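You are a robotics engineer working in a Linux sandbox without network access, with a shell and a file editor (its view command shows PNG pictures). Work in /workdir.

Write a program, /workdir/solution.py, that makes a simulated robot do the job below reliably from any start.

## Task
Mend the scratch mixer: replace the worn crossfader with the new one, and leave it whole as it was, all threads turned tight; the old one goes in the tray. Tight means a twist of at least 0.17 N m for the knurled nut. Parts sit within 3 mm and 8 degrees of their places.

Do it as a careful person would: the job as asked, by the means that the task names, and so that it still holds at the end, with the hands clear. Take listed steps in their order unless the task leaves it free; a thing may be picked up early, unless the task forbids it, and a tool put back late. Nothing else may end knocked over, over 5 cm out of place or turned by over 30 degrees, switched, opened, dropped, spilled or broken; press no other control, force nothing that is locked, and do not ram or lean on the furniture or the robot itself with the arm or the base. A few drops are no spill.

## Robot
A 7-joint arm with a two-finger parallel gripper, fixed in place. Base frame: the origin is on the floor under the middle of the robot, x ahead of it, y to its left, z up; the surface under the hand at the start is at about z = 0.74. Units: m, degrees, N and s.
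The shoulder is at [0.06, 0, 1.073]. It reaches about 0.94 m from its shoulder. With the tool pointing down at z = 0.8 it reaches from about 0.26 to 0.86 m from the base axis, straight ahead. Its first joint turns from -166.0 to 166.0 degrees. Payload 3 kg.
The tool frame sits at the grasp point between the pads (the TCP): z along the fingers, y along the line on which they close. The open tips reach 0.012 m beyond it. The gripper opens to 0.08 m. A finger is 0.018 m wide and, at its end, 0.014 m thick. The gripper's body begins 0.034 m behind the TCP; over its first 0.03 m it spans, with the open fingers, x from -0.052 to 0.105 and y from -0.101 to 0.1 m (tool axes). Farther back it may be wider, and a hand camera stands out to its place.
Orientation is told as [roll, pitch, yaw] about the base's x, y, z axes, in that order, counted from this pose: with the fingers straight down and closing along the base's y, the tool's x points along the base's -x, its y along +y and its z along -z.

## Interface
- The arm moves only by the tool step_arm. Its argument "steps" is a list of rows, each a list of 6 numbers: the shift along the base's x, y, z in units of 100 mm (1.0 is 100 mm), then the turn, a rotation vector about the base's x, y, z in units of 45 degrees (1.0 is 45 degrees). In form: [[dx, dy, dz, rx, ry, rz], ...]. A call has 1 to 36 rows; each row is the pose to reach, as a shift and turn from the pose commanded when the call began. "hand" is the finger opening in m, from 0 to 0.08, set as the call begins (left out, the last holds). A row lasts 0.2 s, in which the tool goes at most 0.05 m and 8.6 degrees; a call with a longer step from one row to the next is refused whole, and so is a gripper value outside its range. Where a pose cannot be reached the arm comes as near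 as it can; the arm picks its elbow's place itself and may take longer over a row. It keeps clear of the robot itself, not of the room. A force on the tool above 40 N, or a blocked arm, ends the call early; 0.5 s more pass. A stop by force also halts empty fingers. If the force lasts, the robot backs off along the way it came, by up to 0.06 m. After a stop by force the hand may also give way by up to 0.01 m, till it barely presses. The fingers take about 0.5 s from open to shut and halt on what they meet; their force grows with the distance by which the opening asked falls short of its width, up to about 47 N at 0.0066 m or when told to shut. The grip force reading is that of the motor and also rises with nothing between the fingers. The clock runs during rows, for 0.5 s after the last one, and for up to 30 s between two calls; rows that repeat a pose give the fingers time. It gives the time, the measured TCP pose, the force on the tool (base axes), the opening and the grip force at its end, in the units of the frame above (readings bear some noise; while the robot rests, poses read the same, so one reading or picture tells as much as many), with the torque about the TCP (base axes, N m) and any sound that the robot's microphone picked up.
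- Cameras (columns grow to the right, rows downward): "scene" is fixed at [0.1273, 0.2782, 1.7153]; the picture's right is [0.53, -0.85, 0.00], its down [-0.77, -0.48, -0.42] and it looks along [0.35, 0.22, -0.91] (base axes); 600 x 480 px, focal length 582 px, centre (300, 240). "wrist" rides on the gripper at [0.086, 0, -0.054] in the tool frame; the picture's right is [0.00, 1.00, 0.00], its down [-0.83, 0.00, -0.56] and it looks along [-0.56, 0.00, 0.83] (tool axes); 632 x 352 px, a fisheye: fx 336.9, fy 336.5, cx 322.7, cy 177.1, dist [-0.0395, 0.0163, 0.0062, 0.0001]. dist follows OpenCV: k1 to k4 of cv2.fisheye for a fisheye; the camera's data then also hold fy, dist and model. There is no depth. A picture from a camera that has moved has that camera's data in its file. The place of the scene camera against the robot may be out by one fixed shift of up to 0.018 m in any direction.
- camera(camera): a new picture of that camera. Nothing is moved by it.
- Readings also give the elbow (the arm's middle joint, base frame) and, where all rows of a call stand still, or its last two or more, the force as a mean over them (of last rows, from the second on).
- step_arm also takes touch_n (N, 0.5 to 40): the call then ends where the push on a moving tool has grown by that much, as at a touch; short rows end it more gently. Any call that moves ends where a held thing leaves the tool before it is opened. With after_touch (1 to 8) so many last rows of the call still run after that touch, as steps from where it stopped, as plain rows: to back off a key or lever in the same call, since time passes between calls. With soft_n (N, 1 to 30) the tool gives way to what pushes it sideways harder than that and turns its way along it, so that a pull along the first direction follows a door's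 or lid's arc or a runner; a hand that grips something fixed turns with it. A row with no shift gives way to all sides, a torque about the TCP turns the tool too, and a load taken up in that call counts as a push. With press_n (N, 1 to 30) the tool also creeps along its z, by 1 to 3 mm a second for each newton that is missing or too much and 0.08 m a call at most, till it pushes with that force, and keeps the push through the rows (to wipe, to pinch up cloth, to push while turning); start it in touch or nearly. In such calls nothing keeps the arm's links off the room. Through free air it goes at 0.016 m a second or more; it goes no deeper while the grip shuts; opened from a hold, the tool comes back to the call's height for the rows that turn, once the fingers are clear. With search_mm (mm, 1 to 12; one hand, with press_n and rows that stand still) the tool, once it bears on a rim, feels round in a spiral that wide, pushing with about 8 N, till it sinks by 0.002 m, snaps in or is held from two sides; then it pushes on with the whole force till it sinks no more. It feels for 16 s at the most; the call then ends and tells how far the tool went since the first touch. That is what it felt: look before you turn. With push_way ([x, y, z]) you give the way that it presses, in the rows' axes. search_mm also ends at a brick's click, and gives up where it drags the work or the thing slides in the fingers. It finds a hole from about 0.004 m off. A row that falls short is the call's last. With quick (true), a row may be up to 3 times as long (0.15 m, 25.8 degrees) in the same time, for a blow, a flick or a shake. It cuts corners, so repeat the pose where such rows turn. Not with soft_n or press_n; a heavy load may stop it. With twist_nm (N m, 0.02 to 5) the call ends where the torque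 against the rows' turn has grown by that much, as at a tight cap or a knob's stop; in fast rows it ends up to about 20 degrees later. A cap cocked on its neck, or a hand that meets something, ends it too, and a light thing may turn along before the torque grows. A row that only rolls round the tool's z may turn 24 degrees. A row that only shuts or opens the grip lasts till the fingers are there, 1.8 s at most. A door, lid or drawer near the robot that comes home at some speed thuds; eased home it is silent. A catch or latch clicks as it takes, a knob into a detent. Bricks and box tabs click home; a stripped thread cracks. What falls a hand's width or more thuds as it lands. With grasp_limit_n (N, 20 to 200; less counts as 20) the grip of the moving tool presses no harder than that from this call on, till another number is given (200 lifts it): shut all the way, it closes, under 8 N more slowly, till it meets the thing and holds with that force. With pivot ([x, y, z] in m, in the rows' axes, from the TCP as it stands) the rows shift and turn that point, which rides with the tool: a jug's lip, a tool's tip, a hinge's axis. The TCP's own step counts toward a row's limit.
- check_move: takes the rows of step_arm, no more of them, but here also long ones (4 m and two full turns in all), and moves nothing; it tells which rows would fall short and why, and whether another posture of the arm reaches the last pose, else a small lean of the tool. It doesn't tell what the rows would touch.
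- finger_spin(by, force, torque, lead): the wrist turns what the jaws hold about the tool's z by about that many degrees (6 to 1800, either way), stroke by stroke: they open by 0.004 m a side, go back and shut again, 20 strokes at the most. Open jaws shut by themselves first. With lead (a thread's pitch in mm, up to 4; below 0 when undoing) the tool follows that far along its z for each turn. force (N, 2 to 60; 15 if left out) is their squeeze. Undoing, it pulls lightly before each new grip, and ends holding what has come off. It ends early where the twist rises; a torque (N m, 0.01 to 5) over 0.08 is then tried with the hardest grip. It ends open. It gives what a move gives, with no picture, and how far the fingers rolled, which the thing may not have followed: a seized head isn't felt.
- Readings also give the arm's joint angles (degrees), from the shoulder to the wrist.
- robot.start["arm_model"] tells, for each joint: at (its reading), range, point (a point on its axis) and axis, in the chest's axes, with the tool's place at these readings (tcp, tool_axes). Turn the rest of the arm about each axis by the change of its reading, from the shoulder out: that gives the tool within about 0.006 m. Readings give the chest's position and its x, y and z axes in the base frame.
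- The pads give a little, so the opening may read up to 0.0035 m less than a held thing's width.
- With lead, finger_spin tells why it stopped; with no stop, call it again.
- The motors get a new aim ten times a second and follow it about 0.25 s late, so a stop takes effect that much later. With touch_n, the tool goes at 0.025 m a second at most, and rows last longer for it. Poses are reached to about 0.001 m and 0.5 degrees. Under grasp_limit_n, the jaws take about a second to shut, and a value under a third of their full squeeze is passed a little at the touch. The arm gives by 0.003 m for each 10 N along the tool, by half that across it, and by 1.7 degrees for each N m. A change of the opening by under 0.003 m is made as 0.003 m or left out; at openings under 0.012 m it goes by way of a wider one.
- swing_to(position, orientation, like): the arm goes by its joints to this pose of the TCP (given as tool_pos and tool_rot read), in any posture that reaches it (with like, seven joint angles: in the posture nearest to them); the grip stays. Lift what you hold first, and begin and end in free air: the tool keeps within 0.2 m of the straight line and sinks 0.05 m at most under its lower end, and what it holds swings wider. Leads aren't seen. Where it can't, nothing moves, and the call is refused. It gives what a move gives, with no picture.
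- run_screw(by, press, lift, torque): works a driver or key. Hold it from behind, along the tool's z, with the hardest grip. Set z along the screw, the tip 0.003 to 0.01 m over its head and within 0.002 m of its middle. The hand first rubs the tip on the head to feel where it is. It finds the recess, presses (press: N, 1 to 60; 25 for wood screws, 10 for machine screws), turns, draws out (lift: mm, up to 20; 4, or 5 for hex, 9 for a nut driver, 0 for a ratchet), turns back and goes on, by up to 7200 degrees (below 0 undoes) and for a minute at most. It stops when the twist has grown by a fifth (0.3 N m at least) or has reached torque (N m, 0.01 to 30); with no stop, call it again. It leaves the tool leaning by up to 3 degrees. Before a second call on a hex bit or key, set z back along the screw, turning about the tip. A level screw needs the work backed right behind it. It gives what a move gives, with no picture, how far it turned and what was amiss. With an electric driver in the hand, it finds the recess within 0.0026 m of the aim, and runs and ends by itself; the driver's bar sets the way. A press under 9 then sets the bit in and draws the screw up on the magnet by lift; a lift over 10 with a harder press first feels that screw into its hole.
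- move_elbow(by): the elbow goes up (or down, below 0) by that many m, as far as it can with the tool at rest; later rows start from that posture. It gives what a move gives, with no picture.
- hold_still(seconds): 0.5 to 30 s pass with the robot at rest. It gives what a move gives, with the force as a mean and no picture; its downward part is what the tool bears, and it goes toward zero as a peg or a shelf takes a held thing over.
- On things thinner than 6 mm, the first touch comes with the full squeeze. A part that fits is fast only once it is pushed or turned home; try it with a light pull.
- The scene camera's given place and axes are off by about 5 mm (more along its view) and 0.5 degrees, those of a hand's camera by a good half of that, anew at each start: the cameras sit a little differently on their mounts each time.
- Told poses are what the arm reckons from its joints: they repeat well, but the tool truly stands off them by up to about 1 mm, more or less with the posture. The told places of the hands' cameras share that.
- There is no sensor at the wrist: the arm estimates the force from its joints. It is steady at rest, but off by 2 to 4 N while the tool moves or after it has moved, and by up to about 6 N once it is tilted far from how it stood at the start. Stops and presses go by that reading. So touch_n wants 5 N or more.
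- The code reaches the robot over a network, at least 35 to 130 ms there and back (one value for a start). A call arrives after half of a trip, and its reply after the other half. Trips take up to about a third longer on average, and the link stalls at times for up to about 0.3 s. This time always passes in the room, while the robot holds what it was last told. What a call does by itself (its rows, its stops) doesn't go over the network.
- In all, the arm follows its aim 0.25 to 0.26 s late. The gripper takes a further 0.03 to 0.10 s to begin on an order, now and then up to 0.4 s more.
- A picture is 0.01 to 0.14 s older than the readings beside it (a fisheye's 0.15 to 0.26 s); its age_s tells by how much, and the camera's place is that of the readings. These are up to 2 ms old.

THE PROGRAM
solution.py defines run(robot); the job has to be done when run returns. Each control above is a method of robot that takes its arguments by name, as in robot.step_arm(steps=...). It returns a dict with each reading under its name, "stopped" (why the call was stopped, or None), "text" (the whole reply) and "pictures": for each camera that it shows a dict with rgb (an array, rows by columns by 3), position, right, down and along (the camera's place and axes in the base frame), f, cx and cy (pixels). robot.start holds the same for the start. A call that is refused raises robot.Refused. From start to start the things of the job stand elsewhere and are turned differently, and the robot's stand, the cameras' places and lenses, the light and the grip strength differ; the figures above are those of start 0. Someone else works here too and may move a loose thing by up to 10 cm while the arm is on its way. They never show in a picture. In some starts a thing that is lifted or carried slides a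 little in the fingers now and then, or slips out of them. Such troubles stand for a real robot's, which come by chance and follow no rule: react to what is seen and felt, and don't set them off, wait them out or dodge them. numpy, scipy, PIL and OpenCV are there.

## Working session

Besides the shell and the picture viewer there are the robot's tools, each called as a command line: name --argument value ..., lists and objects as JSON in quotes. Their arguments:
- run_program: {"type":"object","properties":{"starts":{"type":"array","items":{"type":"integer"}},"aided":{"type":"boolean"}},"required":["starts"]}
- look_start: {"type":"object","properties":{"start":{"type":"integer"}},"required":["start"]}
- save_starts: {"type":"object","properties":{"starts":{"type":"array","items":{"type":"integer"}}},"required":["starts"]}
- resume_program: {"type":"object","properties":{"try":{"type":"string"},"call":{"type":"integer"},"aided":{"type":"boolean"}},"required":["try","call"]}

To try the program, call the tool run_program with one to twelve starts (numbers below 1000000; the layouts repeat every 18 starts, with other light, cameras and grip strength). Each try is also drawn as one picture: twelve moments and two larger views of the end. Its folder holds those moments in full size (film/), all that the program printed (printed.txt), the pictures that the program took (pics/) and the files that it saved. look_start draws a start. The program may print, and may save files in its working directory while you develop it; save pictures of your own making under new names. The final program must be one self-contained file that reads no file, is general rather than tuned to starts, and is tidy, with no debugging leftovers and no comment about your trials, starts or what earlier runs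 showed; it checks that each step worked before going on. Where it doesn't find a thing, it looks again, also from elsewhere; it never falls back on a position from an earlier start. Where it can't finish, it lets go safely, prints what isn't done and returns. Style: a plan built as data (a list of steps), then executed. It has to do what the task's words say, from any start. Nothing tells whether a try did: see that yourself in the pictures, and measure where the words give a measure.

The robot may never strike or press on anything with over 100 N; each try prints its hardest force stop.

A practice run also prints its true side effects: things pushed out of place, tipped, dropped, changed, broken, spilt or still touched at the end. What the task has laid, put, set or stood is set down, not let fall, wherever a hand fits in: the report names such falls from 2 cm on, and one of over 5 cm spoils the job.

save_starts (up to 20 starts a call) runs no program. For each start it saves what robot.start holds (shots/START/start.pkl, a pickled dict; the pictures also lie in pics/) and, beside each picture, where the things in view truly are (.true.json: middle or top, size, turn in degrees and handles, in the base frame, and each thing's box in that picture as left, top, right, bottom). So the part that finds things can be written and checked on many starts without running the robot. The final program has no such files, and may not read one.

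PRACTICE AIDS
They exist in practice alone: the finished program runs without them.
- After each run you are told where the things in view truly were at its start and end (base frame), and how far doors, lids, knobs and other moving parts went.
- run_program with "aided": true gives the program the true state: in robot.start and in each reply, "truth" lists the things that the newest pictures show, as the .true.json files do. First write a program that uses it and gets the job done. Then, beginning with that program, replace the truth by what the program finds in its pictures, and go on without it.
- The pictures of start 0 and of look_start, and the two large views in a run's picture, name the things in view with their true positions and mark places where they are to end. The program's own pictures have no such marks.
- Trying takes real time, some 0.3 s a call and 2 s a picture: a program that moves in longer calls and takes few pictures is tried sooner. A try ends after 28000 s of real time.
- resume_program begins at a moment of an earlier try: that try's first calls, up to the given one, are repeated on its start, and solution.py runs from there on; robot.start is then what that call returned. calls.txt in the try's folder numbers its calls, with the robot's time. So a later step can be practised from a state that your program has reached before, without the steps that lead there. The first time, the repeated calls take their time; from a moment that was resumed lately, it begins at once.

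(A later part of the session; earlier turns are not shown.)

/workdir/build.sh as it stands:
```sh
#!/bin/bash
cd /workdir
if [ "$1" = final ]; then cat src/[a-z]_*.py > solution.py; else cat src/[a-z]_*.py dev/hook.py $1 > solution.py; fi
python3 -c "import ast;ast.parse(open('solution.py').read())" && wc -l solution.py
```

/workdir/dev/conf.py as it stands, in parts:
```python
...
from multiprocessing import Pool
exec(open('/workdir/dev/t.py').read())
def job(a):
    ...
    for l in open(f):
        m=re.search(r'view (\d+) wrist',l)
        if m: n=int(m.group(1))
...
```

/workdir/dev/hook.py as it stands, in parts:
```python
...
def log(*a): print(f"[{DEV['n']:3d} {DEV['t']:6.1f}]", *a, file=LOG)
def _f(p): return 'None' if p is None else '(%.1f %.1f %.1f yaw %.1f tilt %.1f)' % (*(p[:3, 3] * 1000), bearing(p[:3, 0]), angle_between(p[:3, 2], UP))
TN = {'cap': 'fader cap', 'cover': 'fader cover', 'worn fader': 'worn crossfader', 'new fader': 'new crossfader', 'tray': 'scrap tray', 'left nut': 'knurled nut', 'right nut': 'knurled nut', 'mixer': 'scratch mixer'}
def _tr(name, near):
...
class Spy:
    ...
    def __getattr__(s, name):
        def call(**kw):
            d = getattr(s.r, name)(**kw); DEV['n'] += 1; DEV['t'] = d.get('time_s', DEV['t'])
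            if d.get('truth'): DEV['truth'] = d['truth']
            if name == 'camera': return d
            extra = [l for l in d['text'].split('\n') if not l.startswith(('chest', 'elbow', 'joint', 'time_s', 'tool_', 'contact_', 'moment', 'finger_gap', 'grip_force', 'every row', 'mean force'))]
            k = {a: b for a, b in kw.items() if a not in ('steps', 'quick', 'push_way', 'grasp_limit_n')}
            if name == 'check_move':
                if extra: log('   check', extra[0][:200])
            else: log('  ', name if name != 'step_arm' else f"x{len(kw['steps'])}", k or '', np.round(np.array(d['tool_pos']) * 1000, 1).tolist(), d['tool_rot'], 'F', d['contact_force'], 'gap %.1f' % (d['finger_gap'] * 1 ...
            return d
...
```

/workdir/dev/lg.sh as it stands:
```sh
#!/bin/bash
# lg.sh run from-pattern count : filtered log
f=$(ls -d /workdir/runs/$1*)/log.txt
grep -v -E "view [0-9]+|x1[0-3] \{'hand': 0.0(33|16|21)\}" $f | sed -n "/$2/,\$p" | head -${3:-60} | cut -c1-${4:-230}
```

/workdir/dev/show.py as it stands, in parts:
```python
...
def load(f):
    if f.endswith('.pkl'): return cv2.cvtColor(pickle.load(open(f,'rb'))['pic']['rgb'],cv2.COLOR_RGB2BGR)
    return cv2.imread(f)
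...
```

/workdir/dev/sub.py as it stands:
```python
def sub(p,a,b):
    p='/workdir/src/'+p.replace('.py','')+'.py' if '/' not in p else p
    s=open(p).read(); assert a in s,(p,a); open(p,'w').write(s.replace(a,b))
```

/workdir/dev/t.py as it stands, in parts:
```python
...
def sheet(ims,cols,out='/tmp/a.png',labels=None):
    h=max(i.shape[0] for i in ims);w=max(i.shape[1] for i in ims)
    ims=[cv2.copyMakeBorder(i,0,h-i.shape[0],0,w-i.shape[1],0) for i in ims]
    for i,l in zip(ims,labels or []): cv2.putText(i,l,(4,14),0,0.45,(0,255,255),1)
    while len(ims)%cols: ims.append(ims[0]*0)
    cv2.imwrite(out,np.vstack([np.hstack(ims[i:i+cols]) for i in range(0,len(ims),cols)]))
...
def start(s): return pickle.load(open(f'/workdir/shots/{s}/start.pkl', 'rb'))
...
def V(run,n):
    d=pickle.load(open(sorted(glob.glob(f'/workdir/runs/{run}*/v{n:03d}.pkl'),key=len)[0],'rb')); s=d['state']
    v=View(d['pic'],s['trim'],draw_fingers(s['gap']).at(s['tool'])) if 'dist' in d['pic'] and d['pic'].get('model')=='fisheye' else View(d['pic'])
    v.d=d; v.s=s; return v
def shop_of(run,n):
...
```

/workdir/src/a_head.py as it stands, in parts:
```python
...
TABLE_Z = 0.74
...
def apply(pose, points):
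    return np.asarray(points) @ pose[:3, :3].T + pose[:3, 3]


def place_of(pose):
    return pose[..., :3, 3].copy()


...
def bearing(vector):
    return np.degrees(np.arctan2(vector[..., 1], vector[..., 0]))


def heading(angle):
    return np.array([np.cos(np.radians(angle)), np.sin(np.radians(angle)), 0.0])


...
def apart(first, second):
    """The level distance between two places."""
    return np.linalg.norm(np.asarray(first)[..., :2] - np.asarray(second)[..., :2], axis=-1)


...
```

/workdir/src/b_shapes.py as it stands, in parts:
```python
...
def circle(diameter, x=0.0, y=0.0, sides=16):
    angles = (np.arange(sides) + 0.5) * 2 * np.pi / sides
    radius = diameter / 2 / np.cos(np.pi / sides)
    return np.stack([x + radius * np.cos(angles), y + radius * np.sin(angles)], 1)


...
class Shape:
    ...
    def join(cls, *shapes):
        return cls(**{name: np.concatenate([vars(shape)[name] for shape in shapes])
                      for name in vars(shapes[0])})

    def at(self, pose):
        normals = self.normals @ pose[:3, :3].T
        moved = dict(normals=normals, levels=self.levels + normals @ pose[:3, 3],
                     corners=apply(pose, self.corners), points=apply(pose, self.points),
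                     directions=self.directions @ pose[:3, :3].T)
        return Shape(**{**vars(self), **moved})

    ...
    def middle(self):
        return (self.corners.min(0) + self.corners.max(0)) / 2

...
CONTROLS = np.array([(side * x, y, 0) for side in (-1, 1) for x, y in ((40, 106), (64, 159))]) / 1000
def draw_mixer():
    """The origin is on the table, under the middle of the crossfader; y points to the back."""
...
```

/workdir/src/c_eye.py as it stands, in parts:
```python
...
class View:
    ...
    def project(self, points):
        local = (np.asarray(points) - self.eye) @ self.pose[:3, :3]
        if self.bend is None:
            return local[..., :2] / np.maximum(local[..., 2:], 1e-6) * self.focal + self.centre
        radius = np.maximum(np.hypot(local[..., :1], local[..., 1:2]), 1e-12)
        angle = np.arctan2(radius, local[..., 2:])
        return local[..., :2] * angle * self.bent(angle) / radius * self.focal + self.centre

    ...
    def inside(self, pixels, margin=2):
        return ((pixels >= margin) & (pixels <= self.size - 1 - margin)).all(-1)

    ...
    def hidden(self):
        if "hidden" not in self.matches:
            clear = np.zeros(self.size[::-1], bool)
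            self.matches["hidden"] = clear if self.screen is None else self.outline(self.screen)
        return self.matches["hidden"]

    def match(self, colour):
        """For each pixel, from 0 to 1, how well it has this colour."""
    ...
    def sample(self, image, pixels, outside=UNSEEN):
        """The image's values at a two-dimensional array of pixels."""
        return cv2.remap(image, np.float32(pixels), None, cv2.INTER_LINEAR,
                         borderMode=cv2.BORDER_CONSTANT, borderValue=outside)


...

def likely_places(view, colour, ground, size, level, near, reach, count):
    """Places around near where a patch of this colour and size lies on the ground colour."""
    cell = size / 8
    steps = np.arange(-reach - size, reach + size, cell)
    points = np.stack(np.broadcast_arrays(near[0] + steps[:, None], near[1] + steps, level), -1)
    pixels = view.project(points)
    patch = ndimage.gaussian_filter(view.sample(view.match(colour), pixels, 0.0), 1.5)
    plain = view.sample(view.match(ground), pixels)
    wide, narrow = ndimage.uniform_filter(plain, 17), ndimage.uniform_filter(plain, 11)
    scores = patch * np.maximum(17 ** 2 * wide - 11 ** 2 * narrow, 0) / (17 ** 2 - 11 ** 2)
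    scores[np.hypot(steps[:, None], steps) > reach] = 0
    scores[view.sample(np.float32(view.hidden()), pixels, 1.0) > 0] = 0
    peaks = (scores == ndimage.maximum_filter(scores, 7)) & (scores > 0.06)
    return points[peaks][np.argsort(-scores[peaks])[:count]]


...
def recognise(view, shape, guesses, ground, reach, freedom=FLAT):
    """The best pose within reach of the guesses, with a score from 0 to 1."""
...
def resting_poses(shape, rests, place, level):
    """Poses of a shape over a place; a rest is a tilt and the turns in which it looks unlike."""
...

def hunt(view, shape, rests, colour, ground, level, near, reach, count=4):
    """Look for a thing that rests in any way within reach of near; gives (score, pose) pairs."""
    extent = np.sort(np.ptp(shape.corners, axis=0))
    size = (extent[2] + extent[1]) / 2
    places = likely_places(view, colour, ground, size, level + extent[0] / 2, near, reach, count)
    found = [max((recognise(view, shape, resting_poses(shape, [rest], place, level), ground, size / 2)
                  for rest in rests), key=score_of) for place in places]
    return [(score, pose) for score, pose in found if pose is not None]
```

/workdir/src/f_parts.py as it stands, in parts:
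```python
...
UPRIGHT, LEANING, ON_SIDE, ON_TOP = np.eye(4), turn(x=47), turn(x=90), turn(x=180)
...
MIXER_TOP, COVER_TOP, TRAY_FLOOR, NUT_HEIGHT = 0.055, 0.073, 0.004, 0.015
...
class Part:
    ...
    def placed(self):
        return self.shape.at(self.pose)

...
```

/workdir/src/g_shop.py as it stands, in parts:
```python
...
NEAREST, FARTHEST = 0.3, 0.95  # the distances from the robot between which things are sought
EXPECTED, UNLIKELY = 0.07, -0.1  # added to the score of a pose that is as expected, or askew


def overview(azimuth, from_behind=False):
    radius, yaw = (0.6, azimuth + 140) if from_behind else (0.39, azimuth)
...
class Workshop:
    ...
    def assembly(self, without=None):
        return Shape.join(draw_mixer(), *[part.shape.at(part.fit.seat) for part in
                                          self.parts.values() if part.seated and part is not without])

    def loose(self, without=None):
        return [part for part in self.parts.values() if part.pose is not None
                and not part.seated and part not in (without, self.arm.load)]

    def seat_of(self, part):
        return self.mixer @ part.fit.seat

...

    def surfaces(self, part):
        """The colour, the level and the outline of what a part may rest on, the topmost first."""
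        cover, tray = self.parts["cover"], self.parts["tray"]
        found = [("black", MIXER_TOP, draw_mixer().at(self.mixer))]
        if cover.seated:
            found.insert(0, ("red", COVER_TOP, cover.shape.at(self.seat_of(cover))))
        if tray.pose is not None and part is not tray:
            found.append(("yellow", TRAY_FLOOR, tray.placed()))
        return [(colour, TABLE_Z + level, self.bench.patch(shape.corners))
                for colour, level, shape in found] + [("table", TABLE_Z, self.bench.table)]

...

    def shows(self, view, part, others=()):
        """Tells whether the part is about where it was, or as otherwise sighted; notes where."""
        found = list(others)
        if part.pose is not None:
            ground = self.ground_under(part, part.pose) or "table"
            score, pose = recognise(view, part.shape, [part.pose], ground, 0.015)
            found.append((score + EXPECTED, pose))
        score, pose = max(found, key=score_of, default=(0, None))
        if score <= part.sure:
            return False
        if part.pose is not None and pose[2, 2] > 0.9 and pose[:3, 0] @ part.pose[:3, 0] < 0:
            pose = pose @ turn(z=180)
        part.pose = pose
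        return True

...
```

```bash
cd /workdir; dev/lg.sh 024_start14 "calibrated" 200 260 | grep -E "sight|shows|SETB|reach|calib|found" | head -34; echo ------; dev/lg.sh 024_start24 "calibrated" 200 260 | grep -E "sight|shows|SETB|reach|calib|found" | head -12;  dev/lg.sh 024_start24 "SETBACK" 200 260 | grep -E "sight|shows|SETB|reach|calib|found" | head -12; echo -----; dev/lg.sh 024_start18 "undo the left" 8 330;  grep -B8 "undo the left" runs/024_start18/log.txt | cut -c1-200
```

```text
[ 11   10.1] calibrated 0.84 (554.8 395.6 740.0 yaw -82.3 tilt 0.0) TRUE d=[-0.9, -0.3, 0.5] yaw -82.0 tilt 0 [0.3 2.7 3.4] [-0.33  0.19  0.31]
[ 23   23.5] sightings tray [('0.59', '(545.6 624.7 740.0 yaw 86.0 tilt 0.0)')]
[ 23   23.5] sightings tray [('0.46', '(548.0 626.5 740.0 yaw 86.1 tilt 0.0)')]
[ 26   28.0] sightings tray [('0.52', '(546.1 630.0 740.0 yaw 86.1 tilt 0.0)')]
[ 26   28.0] shows tray True 0.52 ['0.52'] (546.1 630.0 740.0 yaw 86.1 tilt 0.0) TRUE d=[-1.9, -1.0, 8.5] yaw -94.0 tilt None
[ 26   28.0] sightings new fader [('0.34', '(849.7 318.5 748.0 yaw -87.8 tilt 47.0)'), ('0.33', '(842.4 190.5 748.0 yaw -98.8 tilt 47.0)')]
[ 26   28.0] sightings new fader [('0.35', '(859.2 353.8 748.0 yaw -96.0 tilt 47.0)'), ('0.34', '(684.3 413.1 803.0 yaw -80.6 tilt 47.0)')]
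[ 29   47.0] sightings new fader []
[ 29   47.0] shows new fader False 0.25 [] (859.2 353.8 748.0 yaw -96.0 tilt 47.0) TRUE d=[216.9, 230.6, 3.9] yaw 91.0 tilt 90
[ 32   52.5] sightings new fader []
[ 35   61.7] sightings new fader []
[ 37   71.2] sightings new fader [('0.38', '(709.6 387.8 806.0 yaw -82.3 tilt 90.0)'), ('0.32', '(856.0 348.2 748.0 yaw -95.4 tilt 47.0)')]
[ 40   81.1] sightings new fader []
[ 40   81.1] shows new fader False 0.22 [] (859.2 353.8 748.0 yaw -96.0 tilt 47.0) TRUE d=[216.9, 230.6, 3.9] yaw 91.0 tilt 90
[ 43   86.0] sightings new fader []
[ 43   86.0] shows new fader False 0.21 [] (859.2 353.8 748.0 yaw -96.0 tilt 47.0) TRUE d=[216.9, 230.6, 3.9] yaw 91.0 tilt 90
[ 45   93.8] sightings new fader []
[ 47  102.4] sightings new fader []
[ 49  112.2] sightings new fader [('0.36', '(836.3 -8.1 748.0 yaw -88.0 tilt 47.0)')]
[ 52  122.0] sightings new fader [('0.39', '(836.6 -7.9 748.0 yaw -90.6 tilt 47.0)')]
[ 52  122.0] shows new fader False 0.23 ['0.39', '0.23'] (859.2 353.8 748.0 yaw -96.0 tilt 47.0) TRUE d=[216.9, 230.6, 3.9] yaw 91.0 tilt 90
[ 54  129.1] sightings new fader [('0.35', '(628.3 -15.2 749.8 yaw 27.2 tilt 0.0)')]
[ 57  139.5] sightings new fader []
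[ 57  139.5] shows new fader False 0.00 [] (859.2 353.8 748.0 yaw -96.0 tilt 47.0) TRUE d=[216.9, 230.6, 3.9] yaw 91.0 tilt 90
[ 57  139.5] !!!!! SETBACK the new fader is not to be found
[ 61  146.1] found mixer 0.82 (554.6 395.1 740.0 yaw -82.0 tilt 0.0) TRUE d=[-1.1, -0.3, 0.5] yaw -82.0 tilt 0
[ 66  151.1]    x6  [531.4, 447.7, 884.9] [-0.1, 0.0, 43.8] F [-1.7, 1.2, -0.5] gap 80.0 out of reach, approached as far as the arm can: row 5 (row 5: joint 1 at its end (1 is at the shoulder); short by 0.016 m and 9.0 degrees)
[ 66  151.1] !!!!! SETBACK the arm did not get where it was sent
[ 72  160.4] found mixer 0.80 (554.1 395.6 740.0 yaw -82.1 tilt 0.0) TRUE d=[-1.6, 0.1, 0.5] yaw -82.0 tilt 0
[ 77  165.3]    x6  [530.9, 447.7, 884.8] [0.0, -0.1, 43.1] F [0.9, -1.2, -0.3] gap 80.0 out of reach, approached as far as the arm can: row 5 (row 5: joint 1 at its end (1 is at the shoulder); short by 0.017 m and 10.0 degrees)
[ 77  165.3] !!!!! SETBACK the arm did not get where it was sent
[ 83  174.6] found mixer 0.81 (555.3 395.8 740.0 yaw -82.1 tilt 0.0) TRUE d=[-0.5, 0.3, 0.5] yaw -82.0 tilt 0
[ 88  179.4]    x6  [532.8, 447.5, 884.6] [0.0, -0.1, 43.1] F [0.3, 0.0, -1.1] gap 80.0 out of reach, approached as far as the arm can: row 5 (row 5: joint 1 at its end (1 is at the shoulder); short by 0.018 m and 10.0 degrees)
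[ 88  179.4] !!!!! SETBACK the arm did not get where it was sent
------
[ 11    9.7] calibrated 0.79 (438.7 427.2 740.0 yaw -87.3 tilt 0.0) TRUE d=[0.6, -0.2, 0.5] yaw -87.0 tilt 0 [ 0.7 -0.2  0.8] [-0.18  0.3  -0.57]
[ 23   22.7] sightings tray [('0.39', '(536.0 629.7 740.0 yaw 97.8 tilt 0.0)')]
[ 23   22.7] sightings tray [('0.31', '(537.8 629.7 740.0 yaw 99.5 tilt 0.0)')]
[ 26   27.2] sightings tray [('0.50', '(534.3 628.8 740.0 yaw 98.4 tilt 0.0)')]
[ 26   27.2] shows tray True 0.50 ['0.50'] (534.3 628.8 740.0 yaw 98.4 tilt 0.0) TRUE d=[-0.7, -2.2, 8.5] yaw -82.0 tilt None
[ 26   27.2] sightings new fader [('0.35', '(574.9 412.4 803.0 yaw -106.2 tilt 47.0)'), ('0.33', '(705.4 229.7 749.8 yaw 79.7 tilt 0.0)')]
[ 26   27.2] sightings new fader [('0.35', '(735.4 194.0 749.8 yaw 165.8 tilt 0.0)')]
[ 29   45.5] sightings new fader []
[ 29   45.5] shows new fader False 0.10 [] (574.9 412.4 803.0 yaw -106.2 tilt 47.0) TRUE d=[-55.1, 216.5, 58.9] yaw 41.0 tilt 90
[ 32   49.3] sightings new fader []
[ 35   57.3] sightings new fader [('0.33', '(767.8 436.4 749.8 yaw 76.6 tilt 0.0)')]
[ 38   66.0] sightings new fader []
[ 60  140.0] !!!!! SETBACK the new fader is not to be found
[ 64  149.3] found mixer 0.78 (437.8 427.0 740.0 yaw -87.1 tilt 0.0) TRUE d=[-0.3, -0.2, 0.5] yaw -87.0 tilt 0
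[ 72  156.2] calibrated 0.83 (438.8 427.6 740.0 yaw -87.0 tilt 0.0) TRUE d=[0.7, 0.6, 0.5] yaw -87.0 tilt 0 [0.3 0.8 0.5] [-0.14  0.52 -0.85]
[ 84  169.8] sightings tray [('0.37', '(534.9 632.7 740.0 yaw 98.0 tilt 0.0)'), ('0.37', '(534.9 632.7 740.0 yaw 98.1 tilt 0.0)')]
[ 84  169.8] sightings tray [('0.32', '(534.6 645.3 740.0 yaw 98.2 tilt 0.0)')]
[ 87  174.0] sightings tray [('0.54', '(536.2 630.1 740.0 yaw 98.2 tilt 0.0)')]
[ 87  174.0] shows tray True 0.54 ['0.54'] (536.2 630.1 740.0 yaw 98.1 tilt 0.0) TRUE d=[1.2, -0.9, 8.5] yaw -82.0 tilt None
[ 87  174.0] sightings new fader [('0.34', '(705.8 225.0 749.8 yaw 81.2 tilt 0.0)'), ('0.34', '(575.9 414.5 803.0 yaw -107.4 tilt 47.0)')]
[ 87  174.0] sightings new fader [('0.66', '(621.6 206.1 751.0 yaw 40.8 tilt 90.0)'), ('0.36', '(736.6 197.6 749.8 yaw 166.5 tilt 0.0)')]
[ 90  192.8] sightings new fader [('0.66', '(617.6 206.0 751.0 yaw 41.1 tilt 90.0)')]
[ 90  192.8] shows new fader True 0.66 ['0.66', '0.56'] (617.6 206.0 751.0 yaw 41.0 tilt 90.0) TRUE d=[1.3, 0.3, 0.0] yaw 41.0 tilt 90
[105  217.1] shows cap True 0.76 [] (436.6 208.9 740.0 yaw -14.4 tilt 0.4) TRUE d=[0.5, -0.1, -0.5] yaw -15.0 tilt 0
-----
[123  209.8] ===== undo the left nut
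[124  213.4]    x9 {'hand': 0.08} [381.3, 469.5, 869.1] [0.0, -0.1, 78.4] F [-0.8, -1.6, -1.1] gap 80.1 
[125  213.4] mixer 0.83 (368.8 421.1 740.0 yaw -101.0 tilt 0.0) TRUE d=[0.4, -0.4, 0.5] yaw -101.0 tilt 0
[125  213.4] standoff left nut 0.7 [0.8, 0.8, 0.3] TRUE d=[0.5, 0.2, 0.5] yaw -101.0 tilt 0
[126  214.8]    x2 {'hand': 0.045} [381.1, 469.6, 869.1] [0.0, -0.1, 78.4] F [-0.8, -1.6, -1.0] gap 45.1 out of reach, approached as far as the arm can: row 1 (row 1: joint 1 at its end (1 is at the shoulder); short by 0.006 m and 1.0 degrees)
[126  214.8] !!!!! SETBACK the arm did not get where it was sent
[127  215.8]    x1 {'hand': 0.0611} [381.1, 469.6, 869.1] [0.0, -0.1, 78.4] F [-0.9, -1.6, -1.0] gap 60.9 
[128  216.8]    x2  [380.7, 469.8, 874.2] [0.0, -0.1, 78.4] F [-1.8, -1.8, 0.3] gap 60.9 
[118  203.5]    view 30 wrist
[118  203.5] in hand new fader True [0.87, 0.88, 0.84] off [-1.8 -0.   1.3] [-0.3  0.4  0.1] TRUE d=[-0.3, 1.7, 0.5] yaw -160.0 tilt 0
[119  204.6]    x2  [377.0, 142.9, 790.7] [-0.4, -38.4, 110.2] F [0.6, -0.5, 0.4] gap 73.5 
[120  207.3]    x12 {'touch_n': 7} [377.3, 142.5, 766.4] [-0.3, -38.4, 110.2] F [0.2, -0.5, 0.8] gap 73.5 stopped in row 11: TOUCH
[121  208.2]    x1 {'hand': 0.08} [377.3, 142.5, 766.3] [-0.3, -38.4, 110.2] F [0.2, -0.4, 0.6] gap 80.1 
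[122  209.8]    x5  [377.0, 142.2, 821.3] [-0.3, -38.4, 110.2] F [-0.5, -2.3, 0.1] gap 80.1 
[123  209.8]    view 31 wrist
[123  209.8] shows new fader True 0.75 [] (374.7 149.4 755.0 yaw -160.9 tilt 0.0) TRUE d=[-0.3, 0.4, 0.1] yaw -160.0 tilt 0
[123  209.8] ===== undo the left nut
```

```bash
cd /workdir; cat > /tmp/x.py <<'E'
exec(open('/workdir/dev/t.py').read())
ims=[]
for run,true in ('024_start14',(.642,.123)),('024_start24',(.617,.206)):
  for n in 7,8:
    shop,v=shop_of(run,n); p=shop.parts['new fader']
    im=np.uint8((v.rgb*230/np.percentile(v.rgb,99)).clip(0,255))[...,::-1].copy()
    pl=likely_places(v,'grey','table',.057,.751,place_of(shop.mixer),.45,12)
    for i,q in enumerate(pl):
        u=v.project(q); cv2.putText(im,str(i),tuple(np.int32(u)),0,.5,(0,0,255),1)
    cv2.circle(im,tuple(np.int32(v.project([*true,.751]))),25,(0,255,255),1)
    print(run,n,np.round(apart(pl,true)*1000), np.round(v.sample(v.tones,v.project([[[*true,.76]]])),2))
    ims+= [im, cv2.cvtColor(np.uint8(v.match('grey')*255),cv2.COLOR_GRAY2BGR)]
sheet(ims,2)
E
python3 /tmp/x.py; sed -n 1,6p runs/024_start18/calls.txt | cut -c1-300
```

```text
024_start14 7 [362. 209. 200. 255. 211. 225.   8. 635. 367. 592. 455. 392.] [[[ 0.05 -0.05  0.  ]]]
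024_start14 8 [135. 219. 267. 161. 427. 487. 207. 620. 373.   8. 293. 225.] [[[ 0.14 -0.09 -0.01]]]
024_start24 7 [233. 362. 416. 102. 160.  20. 302. 611. 280. 252. 267. 345.] [[[-0.26  0.07 -0.08]]]
024_start24 8 [176. 113. 243.  20. 164. 573. 419. 310. 372. 322. 238. 238.] [[[-0.73  0.24 -0.17]]]
1 0.1 s camera
2 4.0 s step_arm
3 4.1 s camera
4 5.6 s step_arm
5 5.7 s camera
6 7.1 s step_arm
```

View /tmp/a.png

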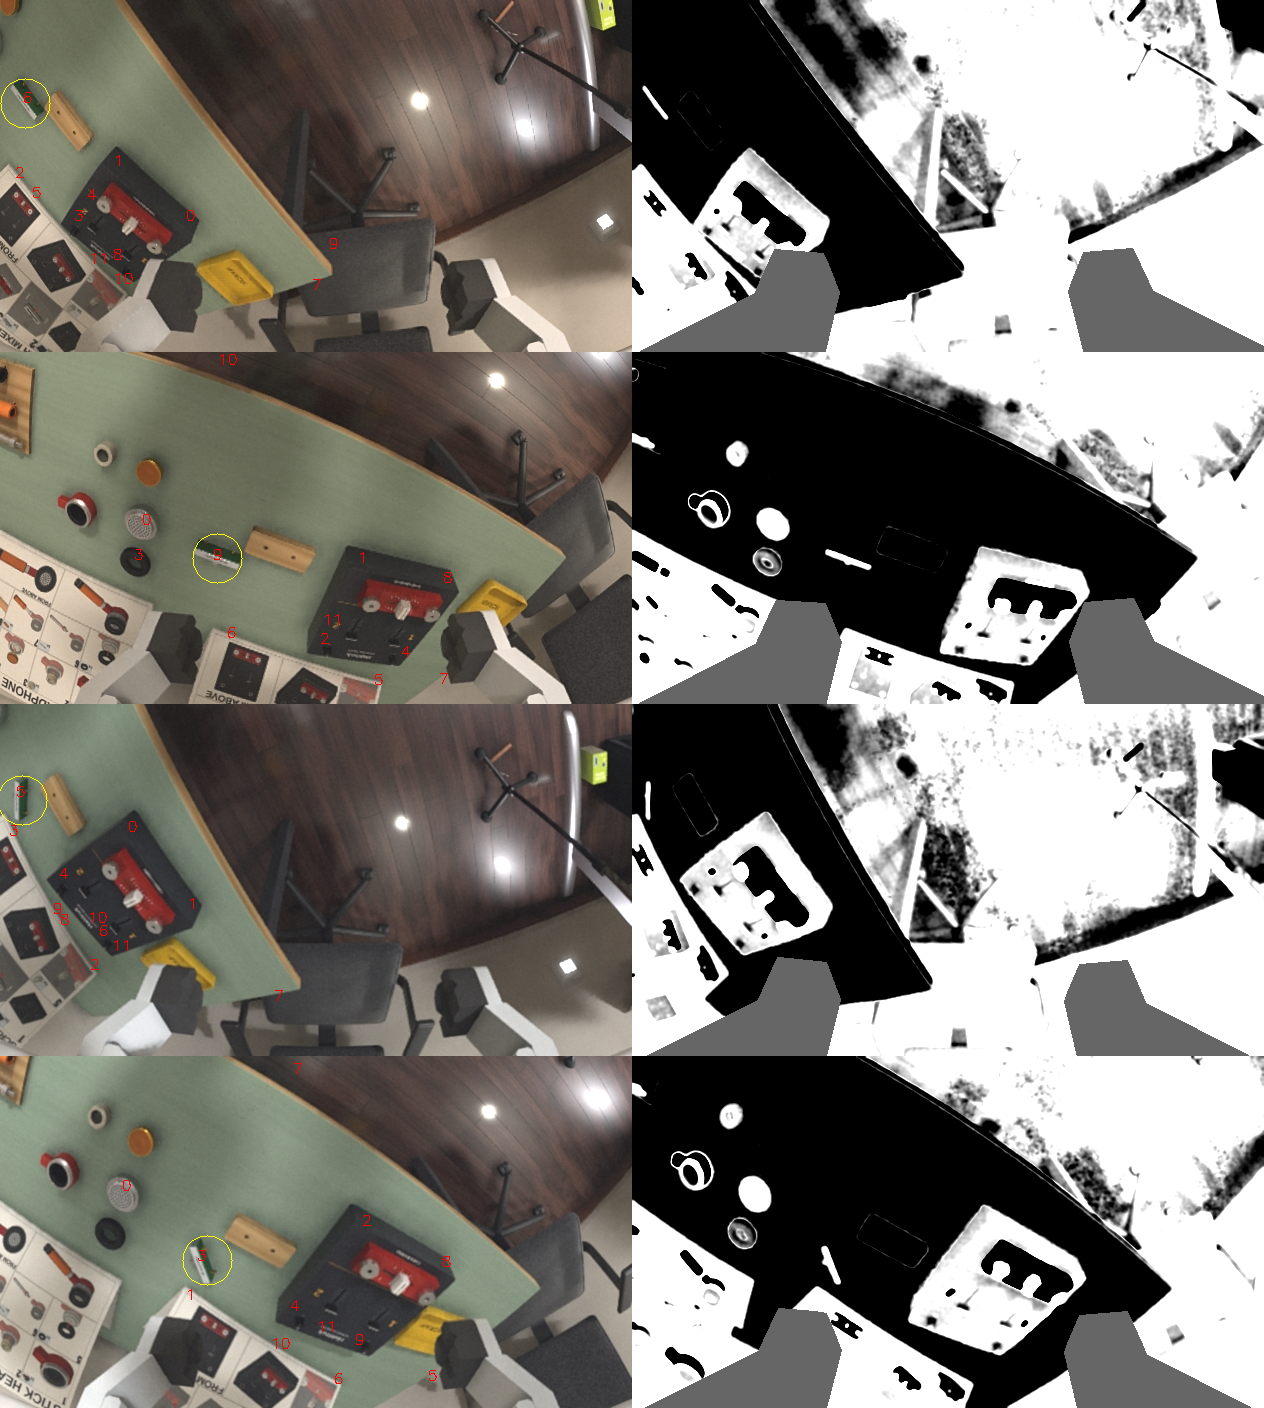

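```bash
cd /workdir; cat > /tmp/x.py <<'E'
exec(open('/workdir/dev/t.py').read())
import re
def lp(view, colour, ground, size, level, near, reach, count, mode, allowed):
    cell = size / 8
    steps = np.arange(-reach - size, reach + size, cell)
    points = np.stack(np.broadcast_arrays(near[0] + steps[:, None], near[1] + steps, level), -1)
    pixels = view.project(points)
    patch = ndimage.gaussian_filter(view.sample(view.match(colour), pixels, 0.0), 1.5)
    plain = view.sample(view.match(ground), pixels)
    wide, narrow = ndimage.uniform_filter(plain, 17), ndimage.uniform_filter(plain, 11)
    ring=np.maximum(17 ** 2 * wide - 11 ** 2 * narrow, 0) / (17 ** 2 - 11 ** 2)
    scores={0:patch*ring,1:patch*ring,2:np.sqrt(patch)*ring**2,3:np.minimum(patch,.3)*ring**2+.01*patch,4:np.sqrt(patch)*ring**3}[mode]
    scores[np.hypot(steps[:, None], steps) > reach] = 0
    if mode: scores[~allowed(points)]=0
    scores[view.sample(np.float32(view.hidden()), pixels, 1.0) > 0] = 0
    peaks = (scores == ndimage.maximum_filter(scores, 7)) & (scores > 0.02)
    return points[peaks][np.argsort(-scores[peaks])[:count]], np.sort(scores[peaks])[::-1]
R=[]
for f in sorted(glob.glob('/workdir/runs/017*/log.txt')+glob.glob('/workdir/runs/02[34]*/log.txt')):
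    run=f.split('/')[-2]; ns=[];cal=False
    for l in open(f):
        if 'calibrated' in l: cal=True
        m=re.search(r'view (\d+) wrist',l)
        if m and cal: ns.append(int(m.group(1)))
        if len(ns)==7: break
    true=None
    for n in ns:
        for t in V(run,n).d['truth']:
            if t['name']=='new crossfader': true=np.array(t['centre'])
    row=[]
    for n in ns[:3]:
        shop,v=shop_of(run,n)
        if not v.inside(v.project(true),10): row.append([99]*5); continue
        cells=shop.bench.table&~shop.bench.patch(draw_mixer().at(shop.mixer).corners)
        al=lambda p: cells[tuple(np.moveaxis(shop.bench.cells(p),-1,0))]
        r=[]
        for mode in range(5):
            pl,sc=lp(v,'grey','table',.057,.751,place_of(shop.mixer),.45,30,mode,al)
            i=np.flatnonzero(apart(pl,true)<.03); r.append(i[0] if len(i) else 50)
        row.append(r)
    R.append(row)
R=np.array(R)
for m in range(5): print(m,'view0',np.sort(R[:,0,m])[-14:],'view1',np.sort(R[:,1,m])[-10:],'best',np.sort(R[:,:2,m].min(1))[-8:])
E
python3 /tmp/x.py; python3 - <<'E'
import pickle
s=pickle.load(open('/workdir/shots/0/start.pkl','rb'));print(s['arm_model']['range'], s.keys())
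E
```

```text
0 view0 [ 2  2  2  3  4  5  6  6  7 99 99 99 99 99] view1 [3 3 3 4 4 4 8 8 9 9] best [2 2 2 3 4 6 6 7]
1 view0 [ 2  2  2  3  3  4  4  4  5 99 99 99 99 99] view1 [2 2 3 4 4 4 6 7 7 8] best [2 2 2 2 3 4 4 5]
2 view0 [ 0  0  0  0  0  0  0  0  0 99 99 99 99 99] view1 [1 1 1 1 1 1 1 1 2 2] best [0 0 0 1 1 1 1 1]
3 view0 [ 0  0  0  0  0  0  0  0  0 99 99 99 99 99] view1 [1 1 1 1 1 1 1 2 2 2] best [0 0 0 0 1 1 1 1]
4 view0 [ 0  0  0  0  0  0  0  0  0 99 99 99 99 99] view1 [1 1 1 1 1 1 1 1 2 2] best [0 0 0 1 1 1 1 1]
[[-164.0, 164.0], [-99.0, 99.0], [-164.0, 164.0], [6.0, 174.0], [-164.0, 164.0], [-33.0, 179.0], [-209.0, 119.0]] dict_keys(['stopped', 'text', 'time_s', 'tool_pos', 'tool_rot', 'contact_force', 'moment', 'finger_gap', 'grip_force', 'joint angles', 'elbow', 'chest position', 'chest axes', 'pictures', 'arm_model'])
```

```bash
cd /workdir; cat > /tmp/ed.py <<'E'
exec(open('/workdir/dev/sub.py').read())
sub('c_eye','''def likely_places(view, colour, ground, size, level, near, reach, count):
    """Places around near where a patch of this colour and size lies on the ground colour."""
''','''def likely_places(view, colour, ground, size, level, near, reach, allowed):
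    """Places around near where a patch of this colour and size lies on the ground colour."""
''')
sub('c_eye','''    wide, narrow = ndimage.uniform_filter(plain, 17), ndimage.uniform_filter(plain, 11)
    scores = patch * np.maximum(17 ** 2 * wide - 11 ** 2 * narrow, 0) / (17 ** 2 - 11 ** 2)
    scores[np.hypot(steps[:, None], steps) > reach] = 0
    scores[view.sample(np.float32(view.hidden()), pixels, 1.0) > 0] = 0
    peaks = (scores == ndimage.maximum_filter(scores, 7)) & (scores > 0.06)
    return points[peaks][np.argsort(-scores[peaks])[:count]]
''','''    wide, narrow = (width ** 2 * ndimage.uniform_filter(plain, width) for width in (17, 11))
    scores = np.sqrt(abs(patch)) * ((wide - narrow) / (17 ** 2 - 11 ** 2)) ** 2
    scores *= (patch > 0.08) & (apart(points, near) < reach) & allowed(points)
    scores[view.sample(np.float32(view.hidden()), pixels, 1.0) > 0] = 0
    peaks = (scores == ndimage.maximum_filter(scores, 7)) & (scores > 0.02)
    return points[peaks][np.argsort(-scores[peaks])[:5]]
''')
sub('c_eye','''def hunt(view, shape, rests, colour, ground, level, near, reach, count=4):''','''def hunt(view, shape, rests, colour, ground, level, near, reach, allowed=lambda places: True):''')
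sub('c_eye','''    places = likely_places(view, colour, ground, size, level + extent[0] / 2, near, reach, count)
    found = [max((recognise(view, shape, resting_poses(shape, [rest], place, level), ground, size / 2)
                  for rest in rests), key=score_of) for place in places]
    return [(score, pose) for score, pose in found if pose is not None]
''','''    middle, found = level + extent[0] / 2, []
    for place in likely_places(view, colour, ground, size, middle, near, reach, allowed):
        guesses = [resting_poses(shape, [rest], place, level) for rest in rests]
        found.append(max((recognise(view, shape, poses, ground, size / 2) for poses in guesses),
                         key=score_of))
    return [(score, pose) for score, pose in found if pose is not None]
''')
s=open('/workdir/src/g_shop.py').read()
a=s.index('    def surfaces('); b=s.index('    def shows(')
s=s[:a]+'''    def grounds_at(self, part, places):
        """The colour of what a part would rest on at each place; empty beyond the table."""
        cover, tray = self.parts["cover"], self.parts["tray"]
        grounds = np.where(self.bench.table, "table", "").astype("U6")
        if tray.pose is not None and part is not tray:
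            grounds[self.bench.patch(tray.placed().corners)] = "yellow"
        grounds[self.bench.patch(apply(self.mixer, draw_mixer().corners))] = "black"
        if cover.seated:
            grounds[self.bench.patch(apply(self.seat_of(cover), cover.shape.corners))] = "red"
        return grounds[tuple(np.moveaxis(self.bench.cells(places), -1, 0))]

    def ground_under(self, part, pose):
        return str(self.grounds_at(part, apply(pose, part.shape.middle())))

    def sightings(self, part, view, near, reach):
        """The scores and poses with which a view may show the part, the likeliest first."""
        taken = [place_of(other.pose) for other in self.loose(part) if other.colour == part.colour]
        taken += [place_of(self.seat_of(other)) for other in self.parts.values() if other.seated]
        controls, found = apply(self.mixer, CONTROLS), []
        for ground, level in GROUNDS.items():
            hunted = hunt(view, part.shape, part.rests, part.colour, ground, TABLE_Z + level, near,
                          reach, lambda places: self.grounds_at(part, places) == ground)
            found += [(score, pose) for score, pose in hunted
                      if score > 0.6 * part.sure and self.ground_under(part, pose) == ground
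                      and all(apart(place_of(pose), place) > 0.012 for place in taken)
                      and apart(apply(pose, part.shape.middle()), controls).min() > 0.022]
        return sorted(found, key=score_of, reverse=True)

'''+s[b:]
s=s.replace('''or askew

''','''or askew
GROUNDS = {"table": 0.0, "yellow": TRAY_FLOOR, "black": MIXER_TOP, "red": COVER_TOP}

''',1)
open('/workdir/src/g_shop.py','w').write(s)
sub('/workdir/dev/hook.py',"""'gap %.1f' % (d['finger_gap'] * 1000),""","""'gap %.1f' % (d['finger_gap'] * 1000), 'J', *np.int32(d['joint angles']),""")
E
python3 /tmp/ed.py; cat > /tmp/x.py <<'E'
exec(open('/workdir/dev/t.py').read())
import re
for f in sorted(glob.glob('/workdir/runs/024*/log.txt')+glob.glob('/workdir/runs/017*/log.txt')):
    run=f.split('/')[-2]; ns=[];cal=False
    for l in open(f):
        if 'calibrated' in l: cal=True
        m=re.search(r'view (\d+) wrist',l)
        if m and cal: ns.append(int(m.group(1)))
        if len(ns)==7: break
    true={}
    for n in ns:
        for t in V(run,n).d['truth']: true[t['name']]=np.array(t.get('centre',t.get('top')))
    out=[]; t0=time.time()
    for name,tn in ('tray','scrap tray'),('new fader','new crossfader'):
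      for n in ns[:2]:
        shop,v=shop_of(run,n); p=shop.parts[name]
        s=shop.sightings(p,v,place_of(shop.mixer),.45)
        out.append(name[:1]+' '+' '.join('%.2f%s'%(sc,'*' if apart(place_of(po),true[tn])<.03 else '') for sc,po in s[:3]))
    v=V(run,1); shop,_=shop_of(run,3)
    h=hunt(v,shop.assembly(),[(UPRIGHT, range(0, 360, 15))], "black", "table",TABLE_Z, 0.4 * heading(bearing(place_of(v.s['tool']))), 0.7)
    out.append('m '+' '.join('%.2f%s'%(sc,'*' if apart(place_of(po),place_of(shop.mixer))<.04 else '') for sc,po in h))
    print(run,out,'%.0fs'%(time.time()-t0))
E
OMP_NUM_THREADS=1 python3 /tmp/x.py; ./build.sh
```

```text
017_start0 ['t 0.56* 0.56*', 't 0.50*', 'n 0.59* 0.34 0.32', 'n 0.64* 0.33', 'm 0.85* 0.14 0.17 0.19 0.22'] 13s
017_start1 ['t 0.52* 0.32 0.32*', 't 0.46* 0.21', 'n 0.51* 0.43 0.43', 'n 0.54*', 'm 0.76* 0.09 0.13 0.33 0.13'] 14s
017_start10 ['t 0.45* 0.21', 't 0.37*', 'n 0.60* 0.45 0.37', 'n 0.51* 0.40 0.36', 'm 0.84* 0.14 0.20 0.19 0.13'] 11s
017_start11 ['t 0.39* 0.39*', 't 0.43 0.41 0.37*', 'n 0.59* 0.38 0.35', 'n 0.64* 0.46 0.37', 'm 0.84* 0.84* 0.15 0.14 0.11'] 14s
017_start12 ['t 0.40*', 't 0.40* 0.36*', 'n 0.60* 0.40 0.37', 'n 0.63* 0.42 0.34', 'm 0.82* 0.12 0.29 0.18'] 12s
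017_start2 ['t 0.62* 0.25 0.24', 't 0.35*', 'n 0.71* 0.55 0.45', 'n 0.76* 0.37 0.35', 'm 0.79* 0.10 0.16 0.12 0.14'] 12s
017_start3 ['t 0.51* 0.26 0.24', 't 0.39*', 'n 0.66* 0.37 0.36', 'n 0.50* 0.37 0.36', 'm 0.79* 0.19 0.18 0.18 0.19'] 12s
017_start5 ['t 0.55*', 't 0.53*', 'n 0.70* 0.40 0.36', 'n 0.69* 0.43 0.32', 'm 0.75* 0.13 0.11 0.14 0.12'] 12s
017_start6 ['t 0.37*', 't 0.29*', 'n 0.73* 0.41 0.36', 'n 0.69* 0.39 0.36', 'm 0.77* 0.18 0.15 0.11 0.17'] 11s
017_start7 ['t 0.60* 0.43 0.22', 't 0.36*', 'n 0.68* 0.43 0.41', 'n 0.68* 0.41 0.38', 'm 0.89* 0.22 0.14 0.24 0.15'] 13s
017_start8 ['t 0.51*', 't 0.41*', 'n 0.65* 0.51 0.46', 'n 0.69* 0.37 0.36', 'm 0.82* 0.82* 0.16 0.16 0.14'] 13s
017_start9 ['t 0.41*', 't 0.35*', 'n 0.41* 0.37 0.34', 'n 0.63* 0.40 0.38', 'm 0.87* 0.15 0.18 0.19 0.23'] 13s
024_start12 ['t 0.42* 0.41*', 't 0.39* 0.26*', 'n 0.60* 0.43 0.35', 'n 0.60* 0.44 0.36', 'm 0.82* 0.12 0.29 0.18'] 13s
024_start13 ['t 0.45*', 't 0.32* 0.32*', 'n 0.51* 0.41 0.38', 'n 0.52*', 'm 0.78* 0.18 0.16 0.24 0.25'] 13s
024_start14 ['t 0.59*', 't 0.46*', 'n 0.74* 0.42 0.38', 'n 0.75* 0.35 0.34', 'm 0.77* 0.10 0.32 0.31 0.17'] 11s
024_start16 ['t 0.61*', 't 0.62*', 'n 0.55* 0.34', 'n 0.64* 0.36 0.35', 'm 0.76* 0.11 0.11 0.14 0.15'] 11s
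024_start17 ['t 0.46* 0.21*', 't 0.32*', 'n 0.72* 0.33', 'n 0.69* 0.33', 'm 0.85* 0.17 0.17 0.13 0.17'] 11s
024_start18 ['t 0.58* 0.58*', 't 0.50*', 'n 0.58* 0.34 0.33', 'n 0.67* 0.38 0.35', 'm 0.80* 0.13 0.12 0.19 0.15'] 12s
024_start19 ['t 0.42* 0.21', 't 0.44*', 'n 0.45* 0.36 0.36', 'n 0.50 0.49* 0.41', 'm 0.77* 0.77* 0.16 0.15 0.12'] 12s
024_start20 ['t 0.51* 0.27 0.25', 't 0.32*', 'n 0.69* 0.43 0.39', 'n 0.72* 0.39 0.35', 'm 0.84* 0.25 0.24 0.15'] 12s
024_start21 ['t 0.56* 0.23', 't 0.46*', 'n 0.67* 0.42 0.38', 'n 0.51* 0.38', 'm 0.77* 0.18 0.13 0.15'] 12s
024_start22 ['t 0.50*', 't 0.47*', 'n 0.69* 0.36 0.34', 'n 0.69* 0.42 0.35', 'm 0.40* 0.15 0.16 0.13'] 10s
024_start23 ['t 0.55*', 't 0.57* 0.41', 'n 0.71* 0.33', 'n 0.71* 0.44 0.39', 'm 0.82* 0.14 0.20 0.19 0.16'] 12s
024_start24 ['t 0.39* 0.26*', 't 0.31*', 'n 0.67* 0.35', 'n 0.67* 0.35', 'm 0.81* 0.10 0.22 0.19 0.14'] 11s
1620 solution.py
```

run_program --starts '[18]' --aided true

```text
start 18: the program ran to its end; ended at 658 s after 366 calls; force stops 0; side effects: none; picture: runs/025_start18/film.png
truly, at the start (base frame, m): scratch mixer middle [0.443, 0.406, 0.781], turned -101.0 degrees; fader cover middle [0.369, 0.42, 0.804], turned -101.0 degrees; fader cap middle [0.369, 0.42, 0.824], turned -101.0 degrees; new crossfader middle [0.658, 0.228, 0.751], turned 13.0 degrees; knurled nut middle [0.378, 0.47, 0.82], turned -101.0 degrees; knurled nut middle [0.359, 0.37, 0.82], turned -101.0 degrees; worn crossfader middle [0.369, 0.42, 0.805], turned -101.0 degrees; scrap tray top [0.471, 0.618, 0.744], turned -100.0 degrees; scratch mixer channel two gain knob middle [0.512, 0.328, 0.803], turned to 0.0 degrees (shut -140.0, open 140.0); scratch mixer channel two fader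 middle [0.465, 0.361, 0.801], slid to 0.036 (shut 0.0, open 0.045); scratch mixer channel one fader middle [0.48, 0.44, 0.801], slid to 0.036 (shut 0.0, open 0.045); spare part holder middle [0.485, 0.21, 0.747], turned -90.0 degrees; scratch mixer channel one gain knob middle [0.536, 0.454, 0.803], turned to 0.0 degrees (shut -140.0, open 140.0); speaker driver middle [0.435, -0.01, 0.748], turned -90.0 degrees; grille cap middle [0.53, -0.01, 0.75], turned -90.0 degrees
truly, at the end (base frame, m): scratch mixer middle [0.441, 0.404, 0.781], turned -101.0 degrees; fader cover middle [0.367, 0.419, 0.804], turned -101.0 degrees; fader cap middle [0.367, 0.419, 0.823], turned -101.0 degrees; new crossfader middle [0.367, 0.419, 0.805], turned -101.0 degrees; knurled nut middle [0.376, 0.469, 0.82], turned 174.0 degrees; knurled nut middle [0.357, 0.368, 0.82], turned -166.0 degrees; worn crossfader middle [0.462, 0.596, 0.759], turned -60.0 degrees; scrap tray top [0.472, 0.619, 0.744], turned -100.0 degrees; scratch mixer channel two fader middle [0.463, 0.36, 0.801], slid to 0.036 (shut 0.0, open 0.045); scratch mixer channel two gain knob middle [0.51, 0.326, 0.803], turned to 0.0 degrees (shut -140.0, open 140.0); scratch mixer channel one fader middle [0.478, 0.438, 0.801], slid to 0.036 (shut 0.0, open 0.045); spare part holder middle [0.485, 0.21, 0.747], turned -90.0 degrees; scratch mixer channel one gain knob middle [0.534, 0.452, 0.803], turned to 0.0 degrees (shut -140.0, open 140.0)
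truly, parts that move: scratch mixer channel two gain knob turns from -140 (shut) to 140 (open) degrees: 0 at the start, 0 to 0 on the way, 0 at the end; scratch mixer channel two fader slides from 0 (shut) to 45 (open) mm: 36 at the start, 36 to 36 on the way, 36 at the end; scratch mixer channel one fader slides from 0 (shut) to 45 (open) mm: 36 at the start, 36 to 36 on the way, 36 at the end; scratch mixer channel one gain knob turns from -140 (shut) to 140 (open) degrees: 0 at the start, 0 to 0 on the way, 0 at the end
Done: the new fader is in, the mixer is whole and the worn fader is in the tray.
t=658 calls=366 cpu=28
```

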